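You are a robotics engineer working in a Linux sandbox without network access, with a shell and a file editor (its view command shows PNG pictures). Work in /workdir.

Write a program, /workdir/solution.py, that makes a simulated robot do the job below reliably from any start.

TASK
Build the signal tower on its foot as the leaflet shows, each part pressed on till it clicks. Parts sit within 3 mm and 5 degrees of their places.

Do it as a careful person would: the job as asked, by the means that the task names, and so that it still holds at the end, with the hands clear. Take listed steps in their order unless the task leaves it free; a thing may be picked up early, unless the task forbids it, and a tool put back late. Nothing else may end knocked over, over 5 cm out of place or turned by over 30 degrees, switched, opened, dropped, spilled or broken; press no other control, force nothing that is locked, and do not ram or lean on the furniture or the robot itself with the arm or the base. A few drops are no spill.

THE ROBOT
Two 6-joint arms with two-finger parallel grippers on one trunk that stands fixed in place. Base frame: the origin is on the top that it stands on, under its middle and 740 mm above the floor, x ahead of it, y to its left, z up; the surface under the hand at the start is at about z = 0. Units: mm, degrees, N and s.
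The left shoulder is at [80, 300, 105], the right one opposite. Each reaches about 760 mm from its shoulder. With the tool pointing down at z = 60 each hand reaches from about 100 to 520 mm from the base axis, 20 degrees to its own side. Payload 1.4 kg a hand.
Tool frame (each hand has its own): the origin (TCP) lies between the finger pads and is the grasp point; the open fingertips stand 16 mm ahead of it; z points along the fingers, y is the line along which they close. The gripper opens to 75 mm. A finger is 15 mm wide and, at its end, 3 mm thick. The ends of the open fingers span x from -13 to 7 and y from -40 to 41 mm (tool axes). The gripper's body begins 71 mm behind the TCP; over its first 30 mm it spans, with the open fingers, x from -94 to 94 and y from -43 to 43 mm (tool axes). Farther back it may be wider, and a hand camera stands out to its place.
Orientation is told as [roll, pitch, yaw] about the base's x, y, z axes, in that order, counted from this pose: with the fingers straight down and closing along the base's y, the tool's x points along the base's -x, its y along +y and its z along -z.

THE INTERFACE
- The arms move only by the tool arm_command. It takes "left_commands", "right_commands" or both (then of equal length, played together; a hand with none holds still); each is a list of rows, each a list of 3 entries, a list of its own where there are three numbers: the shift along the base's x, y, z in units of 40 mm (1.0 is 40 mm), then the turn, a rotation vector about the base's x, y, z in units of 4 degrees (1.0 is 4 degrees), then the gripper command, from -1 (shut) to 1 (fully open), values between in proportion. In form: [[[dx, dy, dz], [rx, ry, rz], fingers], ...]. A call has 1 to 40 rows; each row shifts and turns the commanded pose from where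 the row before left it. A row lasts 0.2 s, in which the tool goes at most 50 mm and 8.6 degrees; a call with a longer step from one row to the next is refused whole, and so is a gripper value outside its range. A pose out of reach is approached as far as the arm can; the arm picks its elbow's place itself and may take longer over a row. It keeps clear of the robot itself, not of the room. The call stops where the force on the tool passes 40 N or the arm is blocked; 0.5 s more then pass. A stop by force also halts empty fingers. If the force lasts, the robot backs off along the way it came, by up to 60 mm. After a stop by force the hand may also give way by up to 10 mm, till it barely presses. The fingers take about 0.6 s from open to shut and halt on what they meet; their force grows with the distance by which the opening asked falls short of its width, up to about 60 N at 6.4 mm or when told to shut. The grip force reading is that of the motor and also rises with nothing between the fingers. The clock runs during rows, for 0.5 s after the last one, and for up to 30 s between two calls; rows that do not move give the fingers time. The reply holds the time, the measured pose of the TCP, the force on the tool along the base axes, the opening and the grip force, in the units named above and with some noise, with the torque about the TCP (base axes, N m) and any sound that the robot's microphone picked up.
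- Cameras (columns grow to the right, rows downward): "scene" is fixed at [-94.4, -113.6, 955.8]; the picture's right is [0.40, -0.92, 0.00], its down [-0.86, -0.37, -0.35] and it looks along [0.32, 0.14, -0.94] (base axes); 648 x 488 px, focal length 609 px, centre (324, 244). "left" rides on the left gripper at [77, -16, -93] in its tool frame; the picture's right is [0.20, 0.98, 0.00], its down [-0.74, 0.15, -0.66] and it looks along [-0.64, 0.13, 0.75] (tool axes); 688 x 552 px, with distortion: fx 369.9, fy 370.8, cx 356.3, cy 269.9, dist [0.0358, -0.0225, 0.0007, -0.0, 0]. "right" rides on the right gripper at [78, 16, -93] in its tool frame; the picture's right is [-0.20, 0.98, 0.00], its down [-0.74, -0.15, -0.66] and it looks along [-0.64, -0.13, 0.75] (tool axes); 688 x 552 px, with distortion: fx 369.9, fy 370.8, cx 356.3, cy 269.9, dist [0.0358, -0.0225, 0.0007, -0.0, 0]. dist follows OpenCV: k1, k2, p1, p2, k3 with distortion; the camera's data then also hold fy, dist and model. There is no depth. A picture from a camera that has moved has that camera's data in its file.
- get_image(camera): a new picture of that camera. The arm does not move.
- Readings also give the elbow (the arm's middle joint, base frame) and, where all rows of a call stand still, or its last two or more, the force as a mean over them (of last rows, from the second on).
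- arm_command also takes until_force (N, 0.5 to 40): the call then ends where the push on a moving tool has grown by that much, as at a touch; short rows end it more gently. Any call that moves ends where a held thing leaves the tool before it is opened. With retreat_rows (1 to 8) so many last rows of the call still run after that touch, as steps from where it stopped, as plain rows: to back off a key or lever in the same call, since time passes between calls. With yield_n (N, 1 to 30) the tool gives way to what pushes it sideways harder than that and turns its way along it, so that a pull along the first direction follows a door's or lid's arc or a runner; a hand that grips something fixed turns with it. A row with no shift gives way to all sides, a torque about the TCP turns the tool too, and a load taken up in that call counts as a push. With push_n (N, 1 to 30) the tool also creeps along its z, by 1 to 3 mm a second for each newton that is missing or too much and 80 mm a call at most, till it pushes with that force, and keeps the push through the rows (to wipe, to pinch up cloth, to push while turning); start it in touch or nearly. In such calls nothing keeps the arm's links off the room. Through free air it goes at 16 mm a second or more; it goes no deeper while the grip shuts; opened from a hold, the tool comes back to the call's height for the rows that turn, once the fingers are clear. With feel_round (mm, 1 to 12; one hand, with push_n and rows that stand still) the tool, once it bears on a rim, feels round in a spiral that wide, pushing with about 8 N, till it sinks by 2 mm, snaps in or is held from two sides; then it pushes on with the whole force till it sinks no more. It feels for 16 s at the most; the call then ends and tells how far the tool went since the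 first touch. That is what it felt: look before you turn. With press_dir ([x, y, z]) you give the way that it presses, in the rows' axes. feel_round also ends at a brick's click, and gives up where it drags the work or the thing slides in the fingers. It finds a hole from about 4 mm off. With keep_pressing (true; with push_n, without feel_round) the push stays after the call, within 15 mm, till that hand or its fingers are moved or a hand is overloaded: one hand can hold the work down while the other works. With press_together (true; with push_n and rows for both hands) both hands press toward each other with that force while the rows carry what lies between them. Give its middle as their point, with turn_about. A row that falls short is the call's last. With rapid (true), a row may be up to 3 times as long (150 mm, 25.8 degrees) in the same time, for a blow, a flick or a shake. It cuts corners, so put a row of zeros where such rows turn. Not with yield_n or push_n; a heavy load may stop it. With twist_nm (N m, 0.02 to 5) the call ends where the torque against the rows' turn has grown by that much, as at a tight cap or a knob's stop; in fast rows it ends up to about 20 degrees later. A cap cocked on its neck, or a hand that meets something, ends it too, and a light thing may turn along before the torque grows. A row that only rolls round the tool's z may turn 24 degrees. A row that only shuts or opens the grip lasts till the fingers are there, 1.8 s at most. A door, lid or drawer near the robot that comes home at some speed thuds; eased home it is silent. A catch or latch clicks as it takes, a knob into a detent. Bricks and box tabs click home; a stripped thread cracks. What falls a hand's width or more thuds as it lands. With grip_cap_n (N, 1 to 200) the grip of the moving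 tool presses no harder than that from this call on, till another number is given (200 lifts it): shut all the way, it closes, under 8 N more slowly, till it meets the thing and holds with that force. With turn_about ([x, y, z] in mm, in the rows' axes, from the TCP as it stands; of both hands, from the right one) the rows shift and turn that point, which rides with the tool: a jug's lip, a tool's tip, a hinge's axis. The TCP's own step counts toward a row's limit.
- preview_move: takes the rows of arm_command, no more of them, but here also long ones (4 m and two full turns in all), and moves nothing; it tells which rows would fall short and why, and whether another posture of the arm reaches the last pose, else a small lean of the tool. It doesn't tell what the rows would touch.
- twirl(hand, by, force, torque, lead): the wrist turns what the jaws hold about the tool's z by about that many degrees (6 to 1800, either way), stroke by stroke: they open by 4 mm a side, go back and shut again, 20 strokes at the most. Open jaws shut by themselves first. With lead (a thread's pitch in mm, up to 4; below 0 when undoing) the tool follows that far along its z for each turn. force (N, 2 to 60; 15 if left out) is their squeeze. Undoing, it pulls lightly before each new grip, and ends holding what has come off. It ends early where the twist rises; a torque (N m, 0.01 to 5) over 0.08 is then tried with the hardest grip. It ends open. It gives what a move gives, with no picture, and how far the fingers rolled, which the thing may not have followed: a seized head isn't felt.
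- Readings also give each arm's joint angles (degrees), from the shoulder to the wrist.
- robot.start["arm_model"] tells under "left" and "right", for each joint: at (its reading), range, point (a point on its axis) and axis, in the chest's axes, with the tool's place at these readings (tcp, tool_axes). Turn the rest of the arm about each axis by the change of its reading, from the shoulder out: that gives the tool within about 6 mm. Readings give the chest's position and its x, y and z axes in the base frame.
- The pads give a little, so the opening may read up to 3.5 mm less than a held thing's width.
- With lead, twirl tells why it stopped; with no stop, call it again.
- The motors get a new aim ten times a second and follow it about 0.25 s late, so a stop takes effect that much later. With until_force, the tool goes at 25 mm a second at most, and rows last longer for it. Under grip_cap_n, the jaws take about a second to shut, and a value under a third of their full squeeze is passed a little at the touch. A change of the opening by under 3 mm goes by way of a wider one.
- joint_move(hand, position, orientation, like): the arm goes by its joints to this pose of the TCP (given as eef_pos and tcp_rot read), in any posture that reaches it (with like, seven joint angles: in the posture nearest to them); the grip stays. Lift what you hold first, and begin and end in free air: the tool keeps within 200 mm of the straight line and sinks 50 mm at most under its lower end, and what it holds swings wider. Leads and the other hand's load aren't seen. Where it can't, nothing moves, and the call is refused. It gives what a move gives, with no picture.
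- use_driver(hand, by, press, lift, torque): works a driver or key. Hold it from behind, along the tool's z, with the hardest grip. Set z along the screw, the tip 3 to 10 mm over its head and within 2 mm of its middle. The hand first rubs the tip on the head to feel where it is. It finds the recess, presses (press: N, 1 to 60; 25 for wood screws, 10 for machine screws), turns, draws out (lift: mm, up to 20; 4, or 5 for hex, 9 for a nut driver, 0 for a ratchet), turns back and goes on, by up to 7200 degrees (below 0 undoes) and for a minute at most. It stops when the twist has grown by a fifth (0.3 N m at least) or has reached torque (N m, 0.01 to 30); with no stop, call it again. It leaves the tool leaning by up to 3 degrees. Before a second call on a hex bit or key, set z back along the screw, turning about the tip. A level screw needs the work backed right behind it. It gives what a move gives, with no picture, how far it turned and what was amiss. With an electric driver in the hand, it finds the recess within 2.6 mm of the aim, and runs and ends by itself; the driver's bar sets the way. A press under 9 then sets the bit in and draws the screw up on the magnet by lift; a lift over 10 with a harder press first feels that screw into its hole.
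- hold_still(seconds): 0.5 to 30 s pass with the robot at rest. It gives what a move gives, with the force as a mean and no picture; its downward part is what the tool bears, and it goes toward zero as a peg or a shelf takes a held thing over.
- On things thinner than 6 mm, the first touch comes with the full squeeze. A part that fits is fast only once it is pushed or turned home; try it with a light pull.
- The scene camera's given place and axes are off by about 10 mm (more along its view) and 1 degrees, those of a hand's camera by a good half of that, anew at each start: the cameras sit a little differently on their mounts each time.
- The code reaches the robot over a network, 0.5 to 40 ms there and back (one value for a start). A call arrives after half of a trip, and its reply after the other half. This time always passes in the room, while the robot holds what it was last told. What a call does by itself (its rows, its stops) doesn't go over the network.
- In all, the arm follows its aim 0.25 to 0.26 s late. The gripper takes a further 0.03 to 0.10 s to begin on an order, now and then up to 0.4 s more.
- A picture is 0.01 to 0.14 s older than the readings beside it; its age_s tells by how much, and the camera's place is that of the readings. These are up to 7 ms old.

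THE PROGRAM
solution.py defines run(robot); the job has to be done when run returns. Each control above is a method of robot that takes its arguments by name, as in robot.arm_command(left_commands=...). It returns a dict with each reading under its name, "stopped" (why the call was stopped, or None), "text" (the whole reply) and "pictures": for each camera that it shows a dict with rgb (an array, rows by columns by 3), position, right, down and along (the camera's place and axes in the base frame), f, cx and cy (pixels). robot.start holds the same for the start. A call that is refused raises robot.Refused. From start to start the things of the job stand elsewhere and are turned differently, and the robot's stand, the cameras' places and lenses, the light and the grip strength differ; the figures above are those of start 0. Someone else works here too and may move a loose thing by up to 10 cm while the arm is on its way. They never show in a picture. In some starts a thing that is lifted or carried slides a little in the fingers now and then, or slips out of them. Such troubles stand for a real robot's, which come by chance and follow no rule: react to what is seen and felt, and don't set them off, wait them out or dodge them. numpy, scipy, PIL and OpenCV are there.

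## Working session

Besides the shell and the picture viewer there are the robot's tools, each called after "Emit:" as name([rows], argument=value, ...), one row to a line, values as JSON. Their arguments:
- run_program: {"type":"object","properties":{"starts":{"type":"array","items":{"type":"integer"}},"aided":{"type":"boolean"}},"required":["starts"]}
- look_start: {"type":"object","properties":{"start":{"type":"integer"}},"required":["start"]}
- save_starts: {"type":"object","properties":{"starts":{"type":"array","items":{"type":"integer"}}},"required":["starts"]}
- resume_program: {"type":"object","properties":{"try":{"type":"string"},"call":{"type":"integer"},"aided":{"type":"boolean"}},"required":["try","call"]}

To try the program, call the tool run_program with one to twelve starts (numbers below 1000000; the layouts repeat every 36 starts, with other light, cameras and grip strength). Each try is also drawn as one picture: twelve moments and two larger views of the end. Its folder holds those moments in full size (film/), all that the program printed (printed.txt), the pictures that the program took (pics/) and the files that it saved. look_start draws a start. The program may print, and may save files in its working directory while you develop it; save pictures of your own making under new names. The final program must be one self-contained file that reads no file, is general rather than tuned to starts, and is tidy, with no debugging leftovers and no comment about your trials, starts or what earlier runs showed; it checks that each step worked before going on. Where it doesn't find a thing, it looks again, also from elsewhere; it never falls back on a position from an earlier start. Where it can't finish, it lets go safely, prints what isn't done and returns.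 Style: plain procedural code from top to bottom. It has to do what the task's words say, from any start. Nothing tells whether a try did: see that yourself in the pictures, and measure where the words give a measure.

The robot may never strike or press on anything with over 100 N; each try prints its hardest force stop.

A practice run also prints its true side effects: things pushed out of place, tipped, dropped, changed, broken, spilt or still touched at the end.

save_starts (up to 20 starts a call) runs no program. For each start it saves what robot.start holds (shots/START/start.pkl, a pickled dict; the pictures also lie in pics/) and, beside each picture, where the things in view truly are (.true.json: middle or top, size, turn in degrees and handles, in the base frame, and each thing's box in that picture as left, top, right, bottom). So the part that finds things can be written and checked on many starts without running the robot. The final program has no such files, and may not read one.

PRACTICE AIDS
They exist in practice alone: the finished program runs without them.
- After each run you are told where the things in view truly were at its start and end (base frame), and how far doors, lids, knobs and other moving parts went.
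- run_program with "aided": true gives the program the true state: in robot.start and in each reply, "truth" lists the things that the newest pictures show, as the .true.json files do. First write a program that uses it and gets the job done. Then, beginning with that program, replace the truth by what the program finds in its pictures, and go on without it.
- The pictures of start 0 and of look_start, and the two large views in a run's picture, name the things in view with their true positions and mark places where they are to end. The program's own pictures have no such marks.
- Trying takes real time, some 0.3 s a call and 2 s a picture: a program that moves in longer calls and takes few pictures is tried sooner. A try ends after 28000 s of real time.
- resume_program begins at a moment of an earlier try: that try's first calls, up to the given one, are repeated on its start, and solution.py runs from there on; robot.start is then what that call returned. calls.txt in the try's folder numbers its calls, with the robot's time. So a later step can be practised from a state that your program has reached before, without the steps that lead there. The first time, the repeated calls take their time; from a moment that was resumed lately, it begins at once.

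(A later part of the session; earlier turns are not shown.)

Emit:
run_program(starts=[324,328,336,338,339,342,344,346,348,350,357,358])

```text
start 324: the program ran to its end; ended at 384 s after 363 calls; force stops 0; side effects: none; picture: runs/068_start324/film.png
truly, at the start (base frame, mm): black terminal base middle [314.0, 103.0, 15.0], turned 6.0 degrees; green lamp unit middle [34.0, -101.0, 19.0], turned -60.0 degrees; green lens middle [271.0, 300.0, 19.0], turned -11.0 degrees; yellow lamp unit middle [98.0, 41.0, 19.0], turned 122.0 degrees; yellow lens middle [270.0, 189.0, 19.0], turned 150.0 degrees; red lamp unit middle [168.0, -102.0, 19.0], turned 132.0 degrees; red lens middle [240.0, -188.0, 19.0], turned 45.0 degrees; grey buzzer middle [355.0, -85.0, 14.0], turned -179.0 degrees; white top cap middle [115.0, 165.0, 9.0], turned 162.0 degrees; leaflet middle [523.0, -130.0, 133.0], turned -88.0 degrees; brass air fitting middle [175.0, 462.0, 20.0], turned -90.0 degrees; brass air fitting middle [175.0, 508.0, 20.0], turned -90.0 degrees; leaflet middle [499.0, 670.0, 133.0], turned -90.0 degrees
truly, at the end (base frame, mm): black terminal base middle [230.0, -30.0, 41.0], turned -19.0 degrees; green lamp unit middle [230.0, -30.0, 69.0], turned -143.0 degrees; green lens middle [230.0, -30.0, 81.0], turned -103.0 degrees; yellow lamp unit middle [230.0, -30.0, 113.0], turned -144.0 degrees; yellow lens middle [230.0, -30.0, 125.0], turned 115.0 degrees; red lamp unit middle [230.0, -30.0, 158.0], turned 160.0 degrees; red lens middle [230.0, -30.0, 169.0], turned 86.0 degrees; grey buzzer middle [230.0, -30.0, 196.0], turned -157.0 degrees; white top cap middle [230.0, -30.0, 213.0], turned 106.0 degrees; orange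 finger pin middle [270.0, 405.0, 24.0], turned -90.0 degrees; orange finger pin middle [270.0, 445.0, 24.0], turned -90.0 degrees; orange finger pin middle [270.0, 485.0, 24.0], turned -90.0 degrees; brass air fitting middle [175.0, 462.0, 20.0], turned -90.0 degrees; leaflet middle [523.0, -130.0, 133.0], turned -88.0 degrees; leaflet middle [499.0, 670.0, 133.0], turned -90.0 degrees
the tower is built
END built 9 snaps 9 pops 0 calls 363 pics 108 real 916 cpu 61

start 328: the program ran to its end; ended at 426 s after 406 calls; force stops 0; side effects: none; picture: runs/068_start328/film.png
truly, at the start (base frame, mm): black terminal base middle [412.0, -47.0, 15.0], turned 58.0 degrees; green lamp unit middle [308.0, -236.0, 19.0], turned -33.0 degrees; green lens middle [201.0, 42.0, 19.0], turned -45.0 degrees; yellow lamp unit middle [305.0, 74.0, 19.0], turned -89.0 degrees; yellow lens middle [156.0, -53.0, 19.0], turned -90.0 degrees; red lamp unit middle [267.0, -36.0, 19.0], turned 96.0 degrees; red lens middle [136.0, -223.0, 19.0], turned -160.0 degrees; grey buzzer middle [332.0, -361.0, 14.0], turned 169.0 degrees; white top cap middle [341.0, 178.0, 9.0], turned 144.0 degrees; orange finger pin middle [320.0, 345.0, 24.0], turned -90.0 degrees; orange finger pin middle [320.0, 385.0, 24.0], turned -90.0 degrees; orange finger pin middle [320.0, 425.0, 24.0], turned -90.0 degrees; leaflet middle [580.0, -152.0, 133.0], turned -88.0 degrees; leaflet middle [549.0, 570.0, 133.0], turned -90.0 degrees
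truly, at the end (base frame, mm): black terminal base middle [280.0, -130.0, 41.0], turned 75.0 degrees; green lamp unit middle [280.0, -130.0, 69.0], turned -11.0 degrees; green lens middle [280.0, -130.0, 81.0], turned -80.0 degrees; yellow lamp unit middle [280.0, -130.0, 113.0], turned -108.0 degrees; yellow lens middle [280.0, -130.0, 125.0], turned -122.0 degrees; red lamp unit middle [280.0, -130.0, 158.0], turned 91.0 degrees; red lens middle [280.0, -130.0, 169.0], turned -148.0 degrees; grey buzzer middle [280.0, -130.0, 196.0], turned -141.0 degrees; white top cap middle [280.0, -130.0, 213.0], turned 122.0 degrees; orange finger pin middle [320.0, 305.0, 24.0], turned -90.0 degrees; leaflet middle [580.0, -152.0, 133.0], turned -88.0 degrees
[282] heard: snap, pop
the tower is built
END built 9 snaps 10 pops 1 calls 406 pics 117 real 966 cpu 66

start 336: the program ran to its end; ended at 436 s after 403 calls; force stops 0; side effects: none; picture: runs/068_start336/film.png
truly, at the start (base frame, mm): black terminal base middle [185.0, 224.0, 15.0], turned -148.0 degrees; green lamp unit middle [137.0, -241.0, 19.0], turned 2.0 degrees; green lens middle [-1.0, 141.0, 19.0], turned 143.0 degrees; yellow lamp unit middle [279.0, 221.0, 19.0], turned -100.0 degrees; yellow lens middle [350.0, -174.0, 19.0], turned 56.0 degrees; red lamp unit middle [118.0, -34.0, 19.0], turned 70.0 degrees; red lens middle [261.0, -203.0, 19.0], turned -89.0 degrees; grey buzzer middle [104.0, -120.0, 14.0], turned 159.0 degrees; white top cap middle [280.0, 83.0, 9.0], turned -134.0 degrees; orange finger pin middle [270.0, 355.0, 24.0], turned -90.0 degrees; orange finger pin middle [270.0, 395.0, 24.0], turned -90.0 degrees; brass air fitting middle [175.0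, 458.0, 20.0], turned -90.0 degrees; leaflet middle [528.0, -24.0, 133.0], turned -87.0 degrees; leaflet middle [499.0, 620.0, 133.0], turned -90.0 degrees
truly, at the end (base frame, mm): black terminal base middle [230.0, -80.0, 41.0], turned 133.0 degrees; green lamp unit middle [230.0, -80.0, 69.0], turned -43.0 degrees; green lens middle [230.0, -80.0, 81.0], turned 133.0 degrees; yellow lamp unit middle [230.0, -80.0, 113.0], turned -136.0 degrees; yellow lens middle [230.0, -80.0, 125.0], turned 86.0 degrees; red lamp unit middle [230.0, -80.0, 158.0], turned 44.0 degrees; red lens middle [230.0, -80.0, 169.0], turned -41.0 degrees; grey buzzer middle [230.0, -80.0, 196.0], turned -179.0 degrees; white top cap middle [230.0, -80.0, 213.0], turned -156.0 degrees; orange finger pin middle [270.0, 355.0, 24.0], turned -90.0 degrees; orange finger pin middle [270.0, 395.0, 24.0], turned -90.0 degrees; orange finger pin middle [270.0, 435.0, 24.0], turned -90.0 degrees; brass air fitting middle [175.0, 412.0, 20.0], turned -90.0 degrees; brass air fitting middle [175.0, 458.0, 20.0], turned -90.0 degrees; leaflet middle [499.0, 620.0, 133.0], turned -90.0 degrees; leaflet middle [528.0, -24.0, 133.0], turned -87.0 degrees
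the green lens did not sit right
the tower is built
END built 9 snaps 9 pops 0 calls 403 pics 120 real 996 cpu 70

start 338: the program ran to its end; ended at 636 s after 562 calls; force stops 0; side effects: none; picture: runs/068_start338/film.png
truly, at the start (base frame, mm): black terminal base middle [260.0, -123.0, 15.0], turned 2.0 degrees; green lamp unit middle [155.0, -251.0, 19.0], turned -67.0 degrees; green lens middle [173.0, 250.0, 19.0], turned 112.0 degrees; yellow lamp unit middle [175.0, 110.0, 19.0], turned 43.0 degrees; yellow lens middle [353.0, 35.0, 19.0], turned -136.0 degrees; red lamp unit middle [350.0, -52.0, 19.0], turned -36.0 degrees; red lens middle [245.0, -243.0, 19.0], turned 64.0 degrees; grey buzzer middle [338.0, -223.0, 14.0], turned 132.0 degrees; white top cap middle [116.0, -110.0, 9.0], turned -130.0 degrees; orange finger pin middle [270.0, 405.0, 24.0], turned -90.0 degrees; orange finger pin middle [270.0, 445.0, 24.0], turned -90.0 degrees; leaflet middle [522.0, -85.0, 133.0], turned -94.0 degrees; brass air fitting middle [175.0, 508.0, 20.0], turned -90.0 degrees; leaflet middle [499.0, 670.0, 133.0], turned -90.0 degrees
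truly, at the end (base frame, mm): black terminal base middle [230.0, -30.0, 41.0], turned -10.0 degrees; green lamp unit middle [230.0, -30.0, 69.0], turned 87.0 degrees; green lens middle [230.0, -30.0, 81.0], turned -31.0 degrees; yellow lamp unit middle [230.0, -30.0, 113.0], turned 28.0 degrees; yellow lens middle [230.0, -30.0, 125.0], turned -155.0 degrees; red lamp unit middle [230.0, -30.0, 158.0], turned -19.0 degrees; red lens middle [230.0, -30.0, 169.0], turned 137.0 degrees; grey buzzer middle [230.0, -30.0, 196.0], turned 175.0 degrees; white top cap middle [230.0, -30.0, 213.0], turned -95.0 degrees; orange finger pin middle [270.0, 405.0, 24.0], turned -90.0 degrees; orange finger pin middle [270.0, 445.0, 24.0], turned -90.0 degrees; orange finger pin middle [270.0, 485.0, 24.0], turned -90.0 degrees; brass air fitting middle [175.0, 462.0, 20.0], turned -90.0 degrees; orange finger pin middle [270.0, 525.0, 24.0], turned -90.0 degrees; brass air fitting middle [175.0, 508.0, 20.0], turned -90.0 degrees; leaflet middle [522.0, -85.0, 133.0], turned -94.0 degrees
[395] heard: snap, pop, pop, pop, pop, pop
[409] heard: pop
[426] heard: pop
[459] heard: pop
[501] heard: pop
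[547] heard: pop, snap
the tower is built
END built 9 snaps 19 pops 10 calls 562 pics 150 real 1358 cpu 101

start 339: the program ran to its end; ended at 412 s after 402 calls; force stops 0; side effects: none; picture: runs/068_start339/film.png
truly, at the start (base frame, mm): black terminal base middle [250.0, 88.0, 15.0], turned -165.0 degrees; green lamp unit middle [382.0, -82.0, 19.0], turned -55.0 degrees; green lens middle [315.0, -168.0, 19.0], turned -180.0 degrees; yellow lamp unit middle [181.0, 174.0, 19.0], turned -14.0 degrees; yellow lens middle [190.0, -22.0, 19.0], turned 13.0 degrees; red lamp unit middle [100.0, -117.0, 19.0], turned -40.0 degrees; red lens middle [358.0, 151.0, 19.0], turned -33.0 degrees; grey buzzer middle [395.0, -203.0, 14.0], turned 78.0 degrees; white top cap middle [148.0, 251.0, 9.0], turned -85.0 degrees; orange finger pin middle [320.0, 405.0, 24.0], turned -90.0 degrees; orange finger pin middle [320.0, 445.0, 24.0], turned -90.0 degrees; brass air fitting middle [225.0, 462.0, 20.0], turned -90.0 degrees; brass air fitting middle [225.0, 508.0, 20.0], turned -90.0 degrees; leaflet middle [576.0, -21.0, 133.0], turned -91.0 degrees; leaflet middle [549.0, 670.0, 133.0], turned -90.0 degrees
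truly, at the end (base frame, mm): black terminal base middle [280.0, -30.0, 41.0], turned 180.0 degrees; green lamp unit middle [280.0, -30.0, 69.0], turned -25.0 degrees; green lens middle [280.0, -30.0, 81.0], turned -142.0 degrees; yellow lamp unit middle [280.0, -30.0, 113.0], turned -70.0 degrees; yellow lens middle [280.0, -30.0, 125.0], turned -2.0 degrees; red lamp unit middle [280.0, -30.0, 158.0], turned -36.0 degrees; red lens middle [280.0, -30.0, 169.0], turned -62.0 degrees; grey buzzer middle [280.0, -30.0, 196.0], turned 111.0 degrees; white top cap middle [280.0, -30.0, 213.0], turned -86.0 degrees; orange finger pin middle [320.0, 405.0, 24.0], turned -90.0 degrees; brass air fitting middle [225.0, 462.0, 20.0], turned -90.0 degrees; leaflet middle [576.0, -21.0, 133.0], turned -91.0 degrees; leaflet middle [549.0, 670.0, 133.0], turned -90.0 degrees
the tower is built
END built 9 snaps 9 pops 0 calls 402 pics 116 real 960 cpu 64

start 342: the program ran to its end; ended at 417 s after 388 calls; force stops 0; side effects: none; picture: runs/068_start342/film.png
truly, at the start (base frame, mm): black terminal base middle [244.0, 297.0, 15.0], turned 28.0 degrees; green lamp unit middle [-18.0, -177.0, 19.0], turned 78.0 degrees; green lens middle [170.0, 77.0, 19.0], turned 74.0 degrees; yellow lamp unit middle [390.0, 209.0, 19.0], turned 143.0 degrees; yellow lens middle [293.0, 24.0, 19.0], turned 149.0 degrees; red lamp unit middle [88.0, 75.0, 19.0], turned 104.0 degrees; red lens middle [288.0, -196.0, 19.0], turned -24.0 degrees; grey buzzer middle [162.0, -249.0, 14.0], turned 152.0 degrees; white top cap middle [163.0, -143.0, 9.0], turned -23.0 degrees; leaflet middle [454.0, -107.0, 133.0], turned -86.0 degrees; orange finger pin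 middle [220.0, 525.0, 24.0], turned -90.0 degrees; brass air fitting middle [125.0, 462.0, 20.0], turned -90.0 degrees; brass air fitting middle [125.0, 508.0, 20.0], turned -90.0 degrees; leaflet middle [449.0, 670.0, 133.0], turned -90.0 degrees
truly, at the end (base frame, mm): black terminal base middle [180.0, -30.0, 41.0], turned -72.0 degrees; green lamp unit middle [180.0, -30.0, 69.0], turned -23.0 degrees; green lens middle [180.0, -30.0, 81.0], turned 81.0 degrees; yellow lamp unit middle [180.0, -30.0, 113.0], turned 88.0 degrees; yellow lens middle [180.0, -30.0, 125.0], turned -138.0 degrees; red lamp unit middle [180.0, -30.0, 158.0], turned 177.0 degrees; red lens middle [180.0, -30.0, 169.0], turned 15.0 degrees; grey buzzer middle [180.0, -30.0, 196.0], turned -173.0 degrees; white top cap middle [180.0, -30.0, 213.0], turned -59.0 degrees; orange finger pin middle [220.0, 405.0, 24.0], turned -90.0 degrees; orange finger pin middle [220.0, 485.0, 24.0], turned -90.0 degrees; orange finger pin middle [220.0, 525.0, 24.0], turned -90.0 degrees; brass air fitting middle [125.0, 462.0, 20.0], turned -90.0 degrees; leaflet middle [454.0, -107.0, 133.0], turned -86.0 degrees; leaflet middle [449.0, 670.0, 133.0], turned -90.0 degrees
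the tower is built
END built 9 snaps 9 pops 0 calls 388 pics 116 real 995 cpu 65

start 344: the program ran to its end; ended at 433 s after 399 calls; force stops 0; side effects: none; picture: runs/068_start344/film.png
truly, at the start (base frame, mm): black terminal base middle [229.0, 83.0, 15.0], turned 98.0 degrees; green lamp unit middle [255.0, -315.0, 19.0], turned 160.0 degrees; green lens middle [354.0, 260.0, 19.0], turned -25.0 degrees; yellow lamp unit middle [196.0, 298.0, 19.0], turned -34.0 degrees; yellow lens middle [252.0, -133.0, 19.0], turned -162.0 degrees; red lamp unit middle [326.0, 79.0, 19.0], turned 108.0 degrees; red lens middle [139.0, -148.0, 19.0], turned 114.0 degrees; grey buzzer middle [377.0, -41.0, 14.0], turned 17.0 degrees; white top cap middle [172.0, -41.0, 9.0], turned 125.0 degrees; orange finger pin middle [320.0, 405.0, 24.0], turned -90.0 degrees; orange finger pin middle [320.0, 445.0, 24.0], turned -90.0 degrees; brass air fitting middle [225.0, 462.0, 20.0], turned -90.0 degrees; brass air fitting middle [225.0, 508.0, 20.0], turned -90.0 degrees; leaflet middle [536.0, 33.0, 133.0], turned -88.0 degrees; leaflet middle [549.0, 670.0, 133.0], turned -90.0 degrees
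truly, at the end (base frame, mm): black terminal base middle [280.0, -30.0, 41.0], turned 94.0 degrees; green lamp unit middle [280.0, -30.0, 69.0], turned -117.0 degrees; green lens middle [280.0, -30.0, 81.0], turned -43.0 degrees; yellow lamp unit middle [280.0, -30.0, 113.0], turned -156.0 degrees; yellow lens middle [280.0, -30.0, 125.0], turned 179.0 degrees; red lamp unit middle [280.0, -30.0, 158.0], turned 136.0 degrees; red lens middle [280.0, -30.0, 169.0], turned 148.0 degrees; grey buzzer middle [280.0, -30.0, 196.0], turned 40.0 degrees; white top cap middle [280.0, -30.0, 213.0], turned 139.0 degrees; orange finger pin middle [320.0, 405.0, 24.0], turned -90.0 degrees; brass air fitting middle [225.0, 462.0, 20.0], turned -90.0 degrees; leaflet middle [549.0, 670.0, 133.0], turned -90.0 degrees; leaflet middle [536.0, 33.0, 133.0], turned -88.0 degrees
the green lens has been moved
the yellow lamp has been moved
the tower is built
END built 9 snaps 9 pops 0 calls 399 pics 121 real 1009 cpu 73

start 346: the program ran to its end; ended at 394 s after 377 calls; force stops 0; side effects: none; picture: runs/068_start346/film.png
truly, at the start (base frame, mm): black terminal base middle [331.0, 123.0, 15.0], turned -178.0 degrees; green lamp unit middle [187.0, -315.0, 19.0], turned 170.0 degrees; green lens middle [151.0, -173.0, 19.0], turned 75.0 degrees; yellow lamp unit middle [104.0, 93.0, 19.0], turned 71.0 degrees; yellow lens middle [396.0, 46.0, 19.0], turned -106.0 degrees; red lamp unit middle [60.0, -105.0, 19.0], turned 93.0 degrees; red lens middle [383.0, -197.0, 19.0], turned -131.0 degrees; grey buzzer middle [291.0, -321.0, 14.0], turned 165.0 degrees; white top cap middle [296.0, -26.0, 9.0], turned -40.0 degrees; orange finger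 pin middle [320.0, 305.0, 24.0], turned -90.0 degrees; orange finger pin middle [320.0, 345.0, 24.0], turned -90.0 degrees; orange finger pin middle [320.0, 385.0, 24.0], turned -90.0 degrees; orange finger pin middle [320.0, 425.0, 24.0], turned -90.0 degrees; brass air fitting middle [225.0, 362.0, 20.0], turned -90.0 degrees; leaflet middle [570.0, -158.0, 133.0], turned -85.0 degrees; leaflet middle [549.0, 570.0, 133.0], turned -90.0 degrees
truly, at the end (base frame, mm): black terminal base middle [280.0, -130.0, 41.0], turned 154.0 degrees; green lamp unit middle [280.0, -130.0, 69.0], turned -102.0 degrees; green lens middle [280.0, -130.0, 81.0], turned 104.0 degrees; yellow lamp unit middle [280.0, -130.0, 113.0], turned 10.0 degrees; yellow lens middle [280.0, -130.0, 125.0], turned -110.0 degrees; red lamp unit middle [280.0, -130.0, 158.0], turned -3.0 degrees; red lens middle [280.0, -130.0, 169.0], turned -111.0 degrees; grey buzzer middle [280.0, -130.0, 196.0], turned -138.0 degrees; white top cap middle [280.0, -130.0, 213.0], turned -51.0 degrees; brass air fitting middle [225.0, 362.0, 20.0], turned -90.0 degrees; brass air fitting middle [225.0, 408.0, 20.0], turned -90.0 degrees; orange finger pin middle [320.0, 385.0, 24.0], turned -90.0 degrees; orange finger pin middle [320.0, 345.0, 24.0], turned -90.0 degrees; orange finger pin middle [320.0, 425.0, 24.0], turned -90.0 degrees; orange finger pin middle [320.0, 305.0, 24.0], turned -90.0 degrees; leaflet middle [570.0, -158.0, 133.0], turned -85.0 degrees
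the tower is built
END built 9 snaps 9 pops 0 calls 377 pics 112 real 941 cpu 61

start 348: the program ran to its end; ended at 581 s after 471 calls; force stops 0; side effects: none; picture: runs/068_start348/film.png
truly, at the start (base frame, mm): black terminal base middle [252.0, 230.0, 15.0], turned 3.0 degrees; green lamp unit middle [147.0, -86.0, 19.0], turned 48.0 degrees; green lens middle [352.0, 386.0, 19.0], turned 28.0 degrees; yellow lamp unit middle [153.0, 241.0, 19.0], turned 51.0 degrees; yellow lens middle [349.0, -132.0, 19.0], turned -138.0 degrees; red lamp unit middle [375.0, 293.0, 19.0], turned -11.0 degrees; red lens middle [224.0, -241.0, 19.0], turned 98.0 degrees; grey buzzer middle [269.0, -88.0, 14.0], turned 176.0 degrees; white top cap middle [153.0, 398.0, 9.0], turned 5.0 degrees; leaflet middle [560.0, 152.0, 133.0], turned -84.0 degrees; orange finger pin middle [320.0, 505.0, 24.0], turned -90.0 degrees; orange finger pin middle [320.0, 545.0, 24.0], turned -90.0 degrees; orange finger pin middle [320.0, 585.0, 24.0], turned -90.0 degrees; brass air fitting middle [225.0, 562.0, 20.0], turned -90.0 degrees; orange finger pin middle [320.0, 625.0, 24.0], turned -90.0 degrees; brass air fitting middle [225.0, 608.0, 20.0], turned -90.0 degrees
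truly, at the end (base frame, mm): black terminal base middle [280.0, 70.0, 41.0], turned -56.0 degrees; green lamp unit middle [280.0, 70.0, 69.0], turned 80.0 degrees; green lens middle [280.0, 70.0, 81.0], turned 29.0 degrees; yellow lamp unit middle [280.0, 70.0, 113.0], turned 77.0 degrees; yellow lens middle [280.0, 70.0, 125.0], turned -91.0 degrees; red lamp unit middle [280.0, 70.0, 158.0], turned -58.0 degrees; red lens middle [280.0, 70.0, 169.0], turned 91.0 degrees; grey buzzer middle [280.0, 70.0, 196.0], turned -171.0 degrees; white top cap middle [280.0, 70.0, 213.0], turned 14.0 degrees; brass air fitting middle [225.0, 562.0, 20.0], turned -90.0 degrees; orange finger pin middle [320.0, 585.0, 24.0], turned -90.0 degrees; brass air fitting middle [225.0, 608.0, 20.0], turned -90.0 degrees; orange finger pin middle [320.0, 625.0, 24.0], turned -90.0 degrees; leaflet middle [560.0, 152.0, 133.0], turned -84.0 degrees
the white cap has been moved
the green lens has been moved
[319] heard: snap, pop
the top of the tower does not show
the tower is built
END built 9 snaps 10 pops 1 calls 471 pics 150 real 1251 cpu 108

start 350: the program ran to its end; ended at 405 s after 385 calls; force stops 0; side effects: none; picture: runs/068_start350/film.png
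truly, at the start (base frame, mm): black terminal base middle [374.0, 41.0, 15.0], turned -31.0 degrees; green lamp unit middle [170.0, -306.0, 19.0], turned 18.0 degrees; green lens middle [172.0, 150.0, 19.0], turned 136.0 degrees; yellow lamp unit middle [211.0, -92.0, 19.0], turned 96.0 degrees; yellow lens middle [367.0, -157.0, 19.0], turned 179.0 degrees; red lamp unit middle [256.0, 7.0, 19.0], turned -65.0 degrees; red lens middle [176.0, -214.0, 19.0], turned 134.0 degrees; grey buzzer middle [358.0, -260.0, 14.0], turned 100.0 degrees; white top cap middle [174.0, 21.0, 9.0], turned 3.0 degrees; orange finger pin middle [320.0, 305.0, 24.0], turned -90.0 degrees; leaflet middle [529.0, -263.0, 133.0], turned -87.0 degrees; orange finger pin middle [320.0, 345.0, 24.0], turned -90.0 degrees; orange finger pin middle [320.0, 385.0, 24.0], turned -90.0 degrees; orange finger pin middle [320.0, 425.0, 24.0], turned -90.0 degrees; leaflet middle [549.0, 570.0, 133.0], turned -90.0 degrees
truly, at the end (base frame, mm): black terminal base middle [280.0, -130.0, 41.0], turned -42.0 degrees; green lamp unit middle [280.0, -130.0, 69.0], turned 15.0 degrees; green lens middle [280.0, -130.0, 81.0], turned 97.0 degrees; yellow lamp unit middle [280.0, -130.0, 113.0], turned 71.0 degrees; yellow lens middle [280.0, -130.0, 125.0], turned -93.0 degrees; red lamp unit middle [280.0, -130.0, 158.0], turned -57.0 degrees; red lens middle [280.0, -130.0, 169.0], turned 166.0 degrees; grey buzzer middle [280.0, -130.0, 196.0], turned 130.0 degrees; white top cap middle [280.0, -130.0, 213.0], turned -31.0 degrees; brass air fitting middle [225.0, 362.0, 20.0], turned -90.0 degrees; orange finger pin middle [320.0, 385.0, 24.0], turned -90.0 degrees; orange finger pin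 middle [320.0, 345.0, 24.0], turned -90.0 degrees; orange finger pin middle [320.0, 305.0, 24.0], turned -90.0 degrees; leaflet middle [529.0, -263.0, 133.0], turned -87.0 degrees; leaflet middle [549.0, 570.0, 133.0], turned -90.0 degrees
the tower is built
END built 9 snaps 9 pops 0 calls 385 pics 115 real 950 cpu 65

start 357: the program ran to its end; ended at 393 s after 367 calls; force stops 0; side effects: none; picture: runs/068_start357/film.png
truly, at the start (base frame, mm): black terminal base middle [368.0, 109.0, 15.0], turned -2.0 degrees; green lamp unit middle [218.0, -216.0, 19.0], turned 161.0 degrees; green lens middle [327.0, -61.0, 19.0], turned -107.0 degrees; yellow lamp unit middle [241.0, 246.0, 19.0], turned 80.0 degrees; yellow lens middle [145.0, 17.0, 19.0], turned -134.0 degrees; red lamp unit middle [-35.0, 116.0, 19.0], turned -142.0 degrees; red lens middle [133.0, -89.0, 19.0], turned -172.0 degrees; grey buzzer middle [224.0, -119.0, 14.0], turned 4.0 degrees; white top cap middle [112.0, 175.0, 9.0], turned -145.0 degrees; orange finger pin middle [270.0, 405.0, 24.0], turned -90.0 degrees; leaflet middle [526.0, -37.0, 133.0], turned -96.0 degrees; brass air fitting middle [175.0, 462.0, 20.0], turned -90.0 degrees; brass air fitting middle [175.0, 508.0, 20.0], turned -90.0 degrees; leaflet middle [499.0, 670.0, 133.0], turned -90.0 degrees
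truly, at the end (base frame, mm): black terminal base middle [230.0, -30.0, 41.0], turned -33.0 degrees; green lamp unit middle [230.0, -30.0, 69.0], turned 145.0 degrees; green lens middle [230.0, -30.0, 81.0], turned -76.0 degrees; yellow lamp unit middle [230.0, -30.0, 113.0], turned 5.0 degrees; yellow lens middle [230.0, -30.0, 125.0], turned -152.0 degrees; red lamp unit middle [230.0, -30.0, 158.0], turned -118.0 degrees; red lens middle [230.0, -30.0, 169.0], turned -140.0 degrees; grey buzzer middle [230.0, -30.0, 196.0], turned -17.0 degrees; white top cap middle [230.0, -30.0, 213.0], turned 129.0 degrees; orange finger pin middle [270.0, 405.0, 24.0], turned -90.0 degrees; orange finger pin middle [270.0, 445.0, 24.0], turned -90.0 degrees; orange finger pin middle [270.0, 485.0, 24.0], turned -90.0 degrees; brass air fitting middle [175.0, 462.0, 20.0], turned -90.0 degrees; orange finger pin middle [270.0, 525.0, 24.0], turned -90.0 degrees; brass air fitting middle [175.0, 508.0, 20.0], turned -90.0 degrees; leaflet middle [526.0, -37.0, 133.0], turned -96.0 degrees
[333] heard: pop
the tower is built
END built 9 snaps 10 pops 1 calls 367 pics 113 real 945 cpu 63

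start 358: the program ran to its end; ended at 431 s after 397 calls; force stops 0; side effects: none; picture: runs/068_start358/film.png
truly, at the start (base frame, mm): black terminal base middle [55.0, 475.0, 15.0], turned 61.0 degrees; green lamp unit middle [135.0, 17.0, 19.0], turned -35.0 degrees; green lens middle [203.0, 222.0, 19.0], turned -157.0 degrees; yellow lamp unit middle [174.0, 337.0, 19.0], turned -22.0 degrees; yellow lens middle [333.0, 36.0, 19.0], turned -2.0 degrees; red lamp unit middle [214.0, -62.0, 19.0], turned -78.0 degrees; red lens middle [167.0, -172.0, 19.0], turned 40.0 degrees; grey buzzer middle [353.0, 157.0, 14.0], turned 68.0 degrees; white top cap middle [348.0, 249.0, 9.0], turned -22.0 degrees; leaflet middle [526.0, 172.0, 133.0], turned -84.0 degrees; orange finger pin middle [270.0, 555.0, 24.0], turned -90.0 degrees; orange finger pin middle [270.0, 595.0, 24.0], turned -90.0 degrees; orange finger pin middle [270.0, 635.0, 24.0], turned -90.0 degrees; brass air fitting middle [175.0, 612.0, 20.0], turned -90.0 degrees; orange finger pin middle [270.0, 675.0, 24.0], turned -90.0 degrees; brass air fitting middle [175.0, 658.0, 20.0], turned -90.0 degrees
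truly, at the end (base frame, mm): black terminal base middle [230.0, 120.0, 41.0], turned -108.0 degrees; green lamp unit middle [230.0, 120.0, 69.0], turned 9.0 degrees; green lens middle [230.0, 120.0, 81.0], turned -128.0 degrees; yellow lamp unit middle [230.0, 120.0, 113.0], turned 3.0 degrees; yellow lens middle [230.0, 120.0, 125.0], turned -51.0 degrees; red lamp unit middle [230.0, 120.0, 158.0], turned -58.0 degrees; red lens middle [230.0, 120.0, 169.0], turned 116.0 degrees; grey buzzer middle [230.0, 120.0, 196.0], turned 92.0 degrees; white top cap middle [230.0, 120.0, 213.0], turned -59.0 degrees; orange finger pin middle [270.0, 555.0, 24.0], turned -90.0 degrees; leaflet middle [526.0, 172.0, 133.0], turned -84.0 degrees
the yellow lamp is not where it was
the tower is built
END built 9 snaps 9 pops 0 calls 397 pics 117 real 1012 cpu 65
```

```bash
cd /workdir; W=150 dev/lg 068_start338 366 428 'locate\|pic \|PARK' | head -120
```

```text
[366]    hold F [-0.2,-1.0,3.3]
[367]   sway [0.05,0.04]
[368]    mv l 1 [-0.8,1.3,-1.2] > [231.9,-32.5,246.3] [1.3,-30.5,-64.4] F [-1.1,2.5,0.9] g 0.0
[369]    hold F [-1.1,1.1,0.5]
[370]   sway [0.01,0.02]
[371]    mv l 1 [-0.7,1.2,-1.1] > [232.6,-32.2,246.0] [1.2,-30.4,-64.3] F [-0.4,2.9,1.7] g 0.0
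[372]    hold F [-0.9,1.7,1.4]
[373]   sway [0.02,0.08]
[374]    mv l 1 [-0.9,1.1,-1.1] > [232.3,-32.0,245.9] [1.2,-30.6,-64.3] F [1.6,-2.1,7.7] g 0.0
[375]    hold F [1.2,-1.8,8.4]
[376]   sway [-0.05,-0.01]
[377]    mv l 1 [-0.5,1.0,-1.0] > [232.1,-32.2,245.6] [1.2,-30.4,-64.3] F [-0.6,2.0,3.5] g 0.0
[378]    hold F [-0.9,1.3,4.1]
[379]   sway [0.05,0.11]
[380]    mv l 1 [-1.0,1.2,-1.2] > [231.8,-32.0,245.5] [1.1,-30.4,-64.4] F [-1.6,2.0,3.7] g 0.0
[381]    hold F [-0.9,0.9,4.4]
[382]   sway [0.03,0.07]
[383]    mv l 1 [-0.9,1.2,-1.1] > [232.2,-31.7,245.3] [1.0,-30.4,-64.2] F [0.0,-1.8,9.4] g 0.0
[384]    hold F [0.4,-0.3,8.8]
[385]   sway [-0.02,0.08]
[386]    mv l 1 [-0.8,1.0,-1.1] > [231.9,-31.8,245.0] [0.8,-30.3,-64.2] F [-1.2,2.1,6.7] g 0.0
[387]    hold F [-0.4,1.3,6.3]
[388]   sway [0.03,0.03]
[389]    mv l 1 [-0.8,1.2,-1.1] > [231.5,-32.1,244.7] [0.9,-30.4,-64.3] F [0.3,0.0,11.7] g 0.0
[390]    hold F [0.5,-1.1,11.6]
[391]   sway [-0.04,0.04]
[392]    mv l 1 [-0.6,0.9,-1.0] > [231.7,-31.6,244.7] [0.8,-30.3,-64.2] F [0.1,0.9,9.5] g 0.0
[393]    hold F [-0.4,0.7,9.6]
[394]   sway [-0.12,0.02]
[395]    mv l 1 [-0.4,0.6,-0.9] > [230.5,-31.4,243.6] [0.9,-29.9,-64.4] F [0.3,0.4,7.9] g 0.0 heard: snap, pop, pop, pop, pop, pop
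[395] PRINT [395] heard: snap, pop, pop, pop, pop, pop
[396]    hold F [-0.5,0.7,8.2] heard: snap, snap, snap
[397]    mv l 11 [7.3,-14.6,14.5] > [231.0,-32.2,247.0] [1.0,-31.3,-64.1] F [0.4,-1.3,1.6] g 0.0
[398]    mv l 4 [0.0,0.0,12.0] > [231.4,-32.5,258.9] [1.0,-31.8,-64.1] F [-1.2,1.7,-4.0] g 0.0
[398] STEP built 9 snaps 12 pops 5
[398] REFASTEN 0
[398] TRAVEL right [256.5,-79.3,94.0] -62.4 -53
[399]    mv l 19 [25.9,404.3,-68.9] > [256.1,373.3,192.5] [0.4,-19.8,20.0] F [0.8,0.6,0.4] g 0.0
[400]    mv r 17 [-10.4,220.5,-80.2] > [259.8,-81.8,107.9] [-3.1,51.2,-66.3] F [-0.6,-0.9,1.4] g 74.7
[401]   tower err [4.8,-2.2,0.8] bend [1.6,-0.3,-0.5] 
[402]    mv r 4 [-12.3,12.7,-23.7] > [245.8,-68.8,85.1] [0.4,53.1,-63.5] F [2.2,-0.3,-0.1] g 74.7
[403]   tower err [4.7,-2.8,1.2] bend [1.6,-0.7,-0.5] 
[404]    mv r 5 [-10.9,24.7,-26.2] > [236.3,-44.5,58.8] [1.4,54.0,-62.9] F [0.0,-0.6,1.3] g 74.7
[405]   tower err [4.2,-3.7,-0.7] bend [1.7,-0.6,-0.3] 
[406]    mv r 1 [-3.5,6.1,-3.1] > [232.8,-37.8,56.0] [1.4,54.0,-62.7] F [1.6,-0.9,-0.8] g 74.7
[407]    mv r 3 [0.0,0.0,0.0] > [232.7,-37.0,56.5] [0.7,53.9,-63.7] F [-2.0,-0.4,0.2] g 53.6
[408]    mv r 3 [0.0,0.0,0.0] > [232.5,-37.1,56.7] [0.7,54.0,-63.7] F [0.0,-0.1,0.0] g 48.6 heard: snap
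[408] PUSH right 12 0
[409]    mv r 1 [0.0,0.0,0.0] > [232.5,-37.1,56.7] [0.7,54.0,-63.7] F [0.4,-1.2,1.2] g 48.6 heard: pop
[409] PRINT [409] heard: pop
[410]    mv r 3 [0.0,0.0,0.0] > [232.4,-37.1,56.7] [0.7,54.0,-63.7] F [-0.4,0.1,0.5] g 74.7
[411]    mv r 10 [25.5,-48.7,50.0] > [257.9,-85.4,106.9] [0.6,54.3,-64.0] F [-2.1,0.8,-0.7] g 74.7
[411] STEP built 9 snaps 13 pops 6
[411] REFASTEN 0
[411] TRAVEL left [260.7,15.7,94.0] 57.4 -53
[412]    mv r 17 [12.1,-214.6,83.1] > [270.6,-299.3,189.4] [-0.1,-20.5,0.0] F [0.6,0.8,-1.3] g 74.7
[413]    mv l 16 [16.8,-354.0,-80.2] > [272.7,18.3,110.1] [-2.2,51.1,54.5] F [0.6,0.3,1.4] g 74.7
[414]   tower err [8.1,2.3,0.5] bend [-1.8,-0.6,-4.1] 
[415]    mv l 5 [-25.0,-12.5,-25.6] > [248.5,6.7,83.5] [-7.0,53.6,50.9] F [-1.9,0.9,0.7] g 74.7
[416]   tower err [8.2,3.9,-0.9] bend [-1.9,-0.7,-4.2] 
[417]    mv l 5 [-15.8,-25.6,-22.6] > [232.0,-20.1,62.8] [-7.6,53.8,50.3] F [-0.7,0.6,2.4] g 74.7
[418]   tower err [7.5,4.1,-2.0] bend [-2.0,-1.2,-4.3] 
[419]    mv l 1 [-1.5,-3.7,-5.8] > [230.2,-24.0,57.8] [-8.1,53.8,49.8] F [0.5,0.9,2.3] g 74.7
[420]    mv l 3 [0.0,0.0,0.0] > [230.5,-23.9,57.8] [-8.2,53.8,49.7] F [0.2,0.5,1.9] g 53.6
[421]    mv l 3 [0.0,0.0,0.0] > [231.1,-24.0,57.4] [-8.0,53.9,49.8] F [-0.3,1.7,2.6] g 48.8
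[421] PUSH left 13 0
[422]    mv l 1 [0.3,0.5,-1.8] > [230.7,-24.2,57.2] [-8.0,53.8,49.8] F [-0.1,0.9,2.8] g 48.8
[423]    mv l 1 [0.3,0.5,-1.8] > [231.0,-24.0,57.1] [-7.9,53.8,49.7] F [-2.1,1.9,1.7] g 48.8
[424]    mv l 1 [0.3,0.5,-1.7] > [231.0,-23.9,57.0] [-7.9,53.9,49.7] F [1.4,-0.3,2.3] g 48.8
[425]    mv l 1 [0.3,0.5,-1.8] > [230.4,-23.9,56.9] [-7.9,54.0,49.7] F [1.6,0.8,5.0] g 48.8 heard: snap
[426]    mv l 4 [-1.9,-2.0,5.5] > [230.1,-24.1,57.3] [-8.4,54.3,49.4] F [2.5,1.4,2.0] g 48.8 heard: pop
[426] PRINT [426] heard: pop
[427]    mv l 3 [0.0,0.0,0.0] > [229.9,-24.3,56.1] [-7.9,54.4,49.8] F [-2.3,1.0,0.8] g 74.9
[428]    mv l 10 [29.7,46.3,50.0] > [258.7,21.4,104.2] [-7.1,54.3,50.6] F [-0.4,-1.0,-1.6] g 74.9
[428] STEP built 9 snaps 14 pops 7
[428] REFASTEN 0
[428] TRAVEL left [266.5,11.5,94.0] 49.9 -53
```

```bash
cd /workdir; grep -n "PRINT" runs/068_start336/log.txt runs/068_start348/log.txt | cut -c1-150; python3 dev/t81.py 068
```

```text
runs/068_start336/log.txt:327:[143] PRINT the green lens did not sit right
runs/068_start336/log.txt:887:[403] PRINT the tower is built
runs/068_start348/log.txt:133:[58] PRINT the white cap has been moved
runs/068_start348/log.txt:413:[176] PRINT the green lens has been moved
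runs/068_start348/log.txt:738:[319] PRINT [319] heard: snap, pop
runs/068_start348/log.txt:1017:[454] PRINT the top of the tower does not show
runs/068_start348/log.txt:1049:[471] PRINT the tower is built
068 328 7 l 38 [1.0,0.9,-6.5]
068 348 6 l 16 [0.6,0.2,-3.1] [0.7,0.2,-1.0]
068 ok  34 mean [25.9  3.9 -0.3  0.  -1.  -0.6 -0.1 -1.7] sd [5.5 0.9 0.4 0.6 0.2 0.6 0.5 0.5]
068 pop 2 mean [27.1  1.5  0.9  0.6 -3.8  0.4  0.1 -0.5] sd [10.9  0.5  0.1  0.3  2.8  0.4  0.1  0.5]
```

```bash
cd /workdir; W=130 dev/lg 068_start338 428 562 'locate\|pic \|PARK\|tower err\|TRAVEL\|PRINT' | grep -B1 -A1 "heard\|REFASTEN" | grep -v '^--' | head -90; echo; W=140 dev/lg 068_start336 122 144 'PARK\|pic ' | head -70
```

```text
[428] STEP built 9 snaps 14 pops 7
[428] REFASTEN 0
[429]    mv l 2 [8.7,-4.1,2.8] > [268.4,18.1,108.5] [-9.1,53.7,41.6] F [-2.6,1.3,0.1] g 74.9
[436]    mv l 3 [0.0,0.0,0.0] > [231.7,-23.4,55.4] [-7.0,53.9,43.3] F [0.7,0.4,0.5] g 53.8
[437]    mv l 3 [0.0,0.0,0.0] > [232.3,-23.9,55.6] [-6.8,54.0,43.7] F [1.0,0.2,0.9] g 48.6 heard: snap
[437] PUSH left 14 0
[440] STEP built 9 snaps 15 pops 7
[440] REFASTEN 1
[441]    mv l 1 [0.6,1.5,12.1] > [267.8,18.0,118.0] [-7.8,53.8,42.4] F [-2.1,-0.8,-0.3] g 74.7
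[458]    mv l 1 [0.3,0.5,-1.7] > [232.4,-23.3,68.4] [-7.2,53.5,42.9] F [-2.1,3.0,5.0] g 48.6
[459]    mv l 1 [0.3,0.5,-1.7] > [232.2,-23.5,68.2] [-7.5,53.4,42.9] F [3.1,2.5,6.6] g 48.6 heard: pop
[460]    mv l 1 [0.3,0.5,-1.7] > [232.5,-23.5,67.8] [-7.4,53.2,42.9] F [4.4,0.8,7.3] g 48.6
[468] STEP built 9 snaps 15 pops 8
[468] REFASTEN 0
[469]    mv l 1 [1.9,2.8,-13.2] > [268.0,18.3,108.3] [-7.1,53.7,42.8] F [-1.4,-0.2,0.7] g 74.7
[478]    mv l 3 [0.0,0.0,0.0] > [231.8,-24.8,55.4] [-7.7,53.4,42.8] F [0.5,0.0,0.3] g 53.6
[479]    mv l 3 [0.0,0.0,0.0] > [231.8,-24.5,55.3] [-7.5,53.5,42.9] F [1.2,0.4,0.9] g 48.6 heard: snap
[479] PUSH left 15 0
[482] STEP built 9 snaps 16 pops 8
[482] REFASTEN 2
[483]    mv l 2 [-5.5,7.3,42.9] > [260.3,22.6,146.5] [-7.3,53.5,50.0] F [3.3,-1.2,0.8] g 74.7
[500]    mv l 1 [0.3,0.5,-1.7] > [231.6,-22.9,98.6] [-6.6,53.4,51.1] F [-2.3,1.6,5.4] g 48.8
[501]    mv l 1 [0.3,0.5,-1.7] > [231.5,-23.2,98.7] [-6.0,53.3,51.8] F [1.9,2.4,5.5] g 48.8 heard: pop
[502]    mv l 1 [0.3,0.5,-1.7] > [231.3,-23.1,98.5] [-6.3,53.4,51.6] F [1.0,1.7,5.9] g 48.8
[509] STEP built 9 snaps 16 pops 9
[509] REFASTEN 0
[510]    mv l 2 [8.7,-4.9,-42.2] > [268.9,17.3,111.2] [-7.9,54.6,42.8] F [-1.2,-0.2,0.0] g 74.9
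[517]    mv l 3 [0.0,0.0,0.0] > [232.8,-23.7,56.8] [-7.3,53.8,42.8] F [0.2,1.8,1.1] g 54.0
[518]    mv l 3 [0.0,0.0,0.0] > [232.7,-23.4,56.7] [-7.3,54.0,43.1] F [4.2,0.0,0.6] g 48.5 heard: snap
[518] PUSH left 16 0
[521] STEP built 9 snaps 17 pops 9
[521] REFASTEN 3
[522]    mv l 2 [-5.0,5.7,55.5] > [261.2,24.5,159.4] [-7.6,53.3,49.3] F [0.5,0.1,-0.8] g 75.0
[546]    mv l 1 [0.3,0.5,-1.7] > [231.0,-23.5,110.6] [-6.4,53.2,51.3] F [-0.6,1.9,10.4] g 48.6
[547]    mv l 14 [-5.4,-8.0,24.6] > [230.8,-24.5,113.5] [-7.0,54.3,50.7] F [2.0,0.9,1.4] g 48.6 heard: pop, snap
[548]    mv l 3 [0.0,0.0,0.0] > [230.9,-24.3,113.2] [-6.9,54.3,50.8] F [-0.2,0.9,1.0] g 74.7
[549] STEP built 9 snaps 18 pops 10
[549] REFASTEN 0
[550]    mv l 2 [7.7,-3.2,-55.1] > [268.2,16.8,108.8] [-7.7,54.2,42.7] F [-4.0,1.2,-0.5] g 74.7
[557]    mv l 3 [0.0,0.0,0.0] > [231.5,-23.8,55.2] [-7.5,53.5,42.7] F [-0.2,0.5,-0.1] g 53.6
[558]    mv l 3 [0.0,0.0,0.0] > [232.0,-24.5,55.4] [-7.5,53.7,42.9] F [0.6,0.6,1.8] g 48.6 heard: snap
[558] PUSH left 18 0

[122]   locate (4, 2.0) share 0.82 11.7 d [-0.1,0.1,-0.0] tilt [0.1,-0.2]
[122]   held [2.2,0.2,25.6] [-20.1,-0.3]
[122]   locate (30, 6) share 0.79 13.1 d [3.2,0.6,-0.9] tilt [-0.3,0.5]
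[122]   tower err [-1.6,4.4,-2.4] bend [-1.7,0.1,0.4] off [-3.7,-1.3,55.3] tilt [-0.2,-0.9]
[123]    mv l 3 [3.7,1.3,-20.3] > [231.5,-78.5,121.5] [-1.6,-19.7,-64.9] F [1.3,-3.1,1.8] g 48.6
[124]    mv l 2 [-0.4,0.5,1.9] > [232.1,-79.2,123.2] [-1.8,-19.9,-64.8] F [-1.0,2.2,-2.3] g 48.6
[125]   locate (4, 2.0) share 0.80 11.7 d [-0.0,0.1,0.0] tilt [-0.0,-0.1]
[125]   held [2.2,0.2,25.5] [-20.1,-0.4]
[125]   locate (4, 1.5) share 0.84 12.7 d [-0.5,0.1,0.9] tilt [0.0,0.0]
[125]   tower err [-1.2,4.3,-3.2] bend [-1.8,0.1,0.4] off [1.6,-1.5,33.2] tilt [-0.1,-0.9]
[126]    mv l 3 [-1.6,1.5,-20.2] > [230.2,-76.8,104.8] [-1.8,-19.6,-64.8] F [0.2,-1.2,0.7] g 48.6
[127]   locate (4, 2.0) share 0.80 11.7 d [-0.1,0.2,0.0] tilt [0.0,-0.1]
[127]   held [2.4,0.2,25.4] [-20.2,-0.4]
[127]   locate (4, 1.5) share 0.82 10.9 d [-0.9,-1.0,-0.4] tilt [-0.1,-0.1]
[127]   tower err [-0.3,5.3,-2.9] bend [-1.7,0.1,0.4] off [0.4,2.2,15.2] tilt [0.1,-1.2]
[128]    mv l 1 [-0.5,-1.7,-7.8] > [230.0,-78.2,96.2] [-1.9,-20.6,-64.9] F [2.2,-2.5,0.6] g 48.6
[129]   locate (4, 2.0) share 0.82 11.8 d [-0.0,0.1,0.0] tilt [0.0,0.0]
[129]   held [2.5,0.2,25.4] [-20.2,-0.4]
[129]   locate (4, 1.5) share 0.78 10.2 d [-0.5,-0.4,-0.2] tilt [-0.0,-0.1]
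[129]   tower err [0.2,5.8,-2.7] bend [-1.6,0.0,0.4] off [0.8,0.9,6.9] tilt [-0.2,-0.2]
[130]    mv l 1 [-0.8,-0.9,0.6] > [229.7,-78.4,96.2] [-1.9,-20.6,-64.9] F [0.8,0.2,-0.5] g 48.6
[131]    mv l 1 [-0.3,-0.5,0.4] > [229.5,-79.4,97.0] [-1.9,-20.7,-64.9] F [-0.3,0.5,-1.3] g 48.6
[132]   locate (4, 2.0) share 0.81 11.9 d [0.0,0.0,0.0] tilt [-0.0,-0.0]
[132]   held [2.5,0.2,25.4] [-20.2,-0.4]
[132]   locate (4, 1.5) share 0.79 10.3 d [-0.5,-0.4,0.1] tilt [0.0,-0.1]
[132]   tower err [0.6,6.2,-2.8] bend [-1.6,-0.0,0.4] off [0.8,0.1,7.6] tilt [-0.3,-0.1]
[133]    mv l 3 [0.0,0.0,0.0] > [230.3,-80.3,98.2] [-2.1,-20.9,-64.8] F [-1.2,1.4,-1.2] g 49.1
[134]    mv l 3 [0.0,0.0,0.0] > [229.9,-79.4,97.4] [-2.3,-20.8,-64.8] F [1.6,-2.6,1.0] g 53.0
[135]    mv l 3 [0.0,0.0,0.0] > [229.0,-80.4,97.7] [-2.2,-20.9,-64.9] F [-0.5,1.6,-0.9] g 66.1
[135] STEP built 3 snaps 2 pops 0
[135] FASTEN left
[135] SEE_TOP left 33
[136]    mv l 4 [1.4,-2.0,31.0] > [229.9,-82.5,129.7] [-2.2,-21.1,-65.0] F [-2.2,3.4,-1.6] g 66.1
[137]    mv l 3 [0.0,0.0,0.0] > [229.4,-81.4,128.1] [-2.2,-21.0,-65.0] F [1.8,-2.3,0.0] g 33.2
[138]   locate (12, 6.0) share 0.80 11.6 d [1.1,-1.2,3.0] tilt [1.7,-5.3]
[139]    mv l 3 [0.0,0.0,0.0] > [229.4,-81.7,128.9] [-2.2,-21.0,-65.1] F [-1.6,1.1,-2.0] g 74.8
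[140]    mv l 1 [1.2,-0.2,0.0] > [230.8,-82.7,129.5] [-2.2,-21.2,-65.0] F [-1.4,1.8,-1.2] g 74.8
[140] GRASP left green lens [233.5,-80.4,66.0] 19.2
[141]    mv l 4 [-0.2,0.8,-26.1] > [230.3,-80.8,102.3] [-2.2,-20.6,-64.9] F [2.3,-3.4,0.4] g 74.8
[142]    mv l 3 [0.0,0.0,0.0] > [230.3,-81.7,103.6] [-2.2,-20.8,-64.9] F [0.5,-1.8,2.0] g 48.6
[143]    mv l 16 [0.0,0.0,46.0] > [230.9,-81.7,151.0] [-2.2,-21.0,-64.9] F [-2.0,3.7,-2.1] g 48.6
[143] PRINT the green lens did not sit right
[143] BACK_OFF
[143] STEP built 2 snaps 2 pops 0
[143] MOUNT left -88.1
[143] TRAVEL left [232.3,-79.2,124.0] -88.1 26.2
[144]    mv l 4 [0.5,4.7,-9.4] > [230.4,-75.6,138.7] [-2.2,-25.4,-86.9] F [1.6,-3.5,1.0] g 48.6
```

```bash
cd /workdir; for r in $(grep -l "slipped out" runs/0[2-6]*/log.txt); do echo "== $r"; grep -B6 -m1 "slipped out" $r | grep " mv \|TRAVEL\|MOUNT\|slipped\|held" | cut -c1-250; done; grep -h "thud" runs/0[2-6]*/log.txt | grep " mv " | cut -c1-200
```

```text
== runs/042_start200/log.txt
[312]    mv r 1 [-0.3,2.1,-5.8] > [164.7,-37.2,22.8] [0.9,-35.1,35.1] F [1.3,-0.5,2.2] g 74.9
[313]    mv r 3 [0.0,0.0,0.0] > [165.2,-36.0,22.8] [0.9,-35.2,34.8] F [-0.1,-1.5,-0.1] g 48.6
[314]    mv r 5 [0.0,0.0,68.0] > [165.2,-35.8,90.6] [1.2,-35.3,34.7] F [0.1,-1.5,-0.5] g 0.0 stopped in row 5 (right hand): the held thing left the tool; the commanded pose is now the measured one
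[314] PRINT [314] stopped in row 5 (right hand): the held thing left the tool; the commanded pose is now the measured one
[314] PRINT the white cap slipped out of the fingers
== runs/042_start202/log.txt
[267] MOUNT right 37.9
[267] TRAVEL right [286.8,-123.4,238.5] 37.9 34.9
[268]    mv r 22 [-11.3,-113.9,170.1] > [261.5,26.4,176.6] [2.4,-25.8,28.7] F [0.0,0.7,1.6] g 0.0 heard: thud stopped in row 12 (right hand): the held thing left the tool; the commanded pose is now the measured one
[268] PRINT [268] heard: thud stopped in row 12 (right hand): the held thing left the tool; the commanded pose is now the measured one
[268] PRINT the white cap slipped out of the fingers
== runs/053_start269/log.txt
[22]    mv r 1 [-0.1,1.6,-5.3] > [142.9,-8.2,25.4] [-0.4,-19.1,89.9] F [0.8,0.0,1.9] g 74.9
[23]    mv r 3 [0.0,0.0,0.0] > [142.6,-8.1,24.5] [-0.4,-19.0,89.9] F [-0.4,-2.1,-0.5] g 48.5
[24]    mv r 5 [0.0,0.0,68.0] > [143.0,-6.6,92.6] [-0.3,-19.1,90.0] F [0.3,-0.6,-0.3] g 0.0 stopped in row 5 (right hand): the held thing left the tool; the commanded pose is now the measured one
[24] PRINT [24] stopped in row 5 (right hand): the held thing left the tool; the commanded pose is now the measured one
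[24] PRINT the black base slipped out of the fingers
== runs/061_start266/log.txt
[21]    mv l 1 [-0.5,0.2,-7.4] > [257.7,-127.0,29.4] [-0.4,-21.1,-49.6] F [-0.7,1.9,0.8] g 75.1
[22]    mv l 3 [0.0,0.0,0.0] > [257.4,-127.0,29.2] [-0.6,-21.4,-49.8] F [-1.3,2.4,0.5] g 49.0
[23]    mv l 5 [0.0,0.0,68.0] > [257.8,-128.4,95.7] [-0.6,-21.2,-50.0] F [-0.5,3.7,-0.9] g 0.0 stopped in row 5 (left hand): the held thing left the tool; the commanded pose is now the measured one
[23] PRINT [23] stopped in row 5 (left hand): the held thing left the tool; the commanded pose is now the measured one
[23] PRINT the black base slipped out of the fingers
== runs/062_start313/log.txt
[294] MOUNT right 36.2
[294] TRAVEL right [284.4,-135.6,219.0] 36.2 24.6
[295]    mv r 13 [-96.4,266.1,147.4] > [310.1,-227.6,223.4] [1.0,-22.6,26.7] F [-0.5,0.6,2.5] g 0.0 heard: thud stopped in row 11 (right hand): the held thing left the tool; the commanded pose is now the measured one
[295] PRINT [295] heard: thud stopped in row 11 (right hand): the held thing left the tool; the commanded pose is now the measured one
[295] PRINT the grey buzzer slipped out of the fingers
[416]    mv r 3 [0.0,0.0,0.0] > [280.8,-130.9,234.5] [0.9,-35.2,37.7] F [0.2,-0.1,-1.3] g 66.0 heard: thud
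[268]    mv r 22 [-11.3,-113.9,170.1] > [261.5,26.4,176.6] [2.4,-25.8,28.7] F [0.0,0.7,1.6] g 0.0 heard: thud stopped in row 12 (right hand): the held thing left the tool; the commanded pose is now th
[295]    mv r 13 [-96.4,266.1,147.4] > [310.1,-227.6,223.4] [1.0,-22.6,26.7] F [-0.5,0.6,2.5] g 0.0 heard: thud stopped in row 11 (right hand): the held thing left the tool; the commanded pose is now 
```

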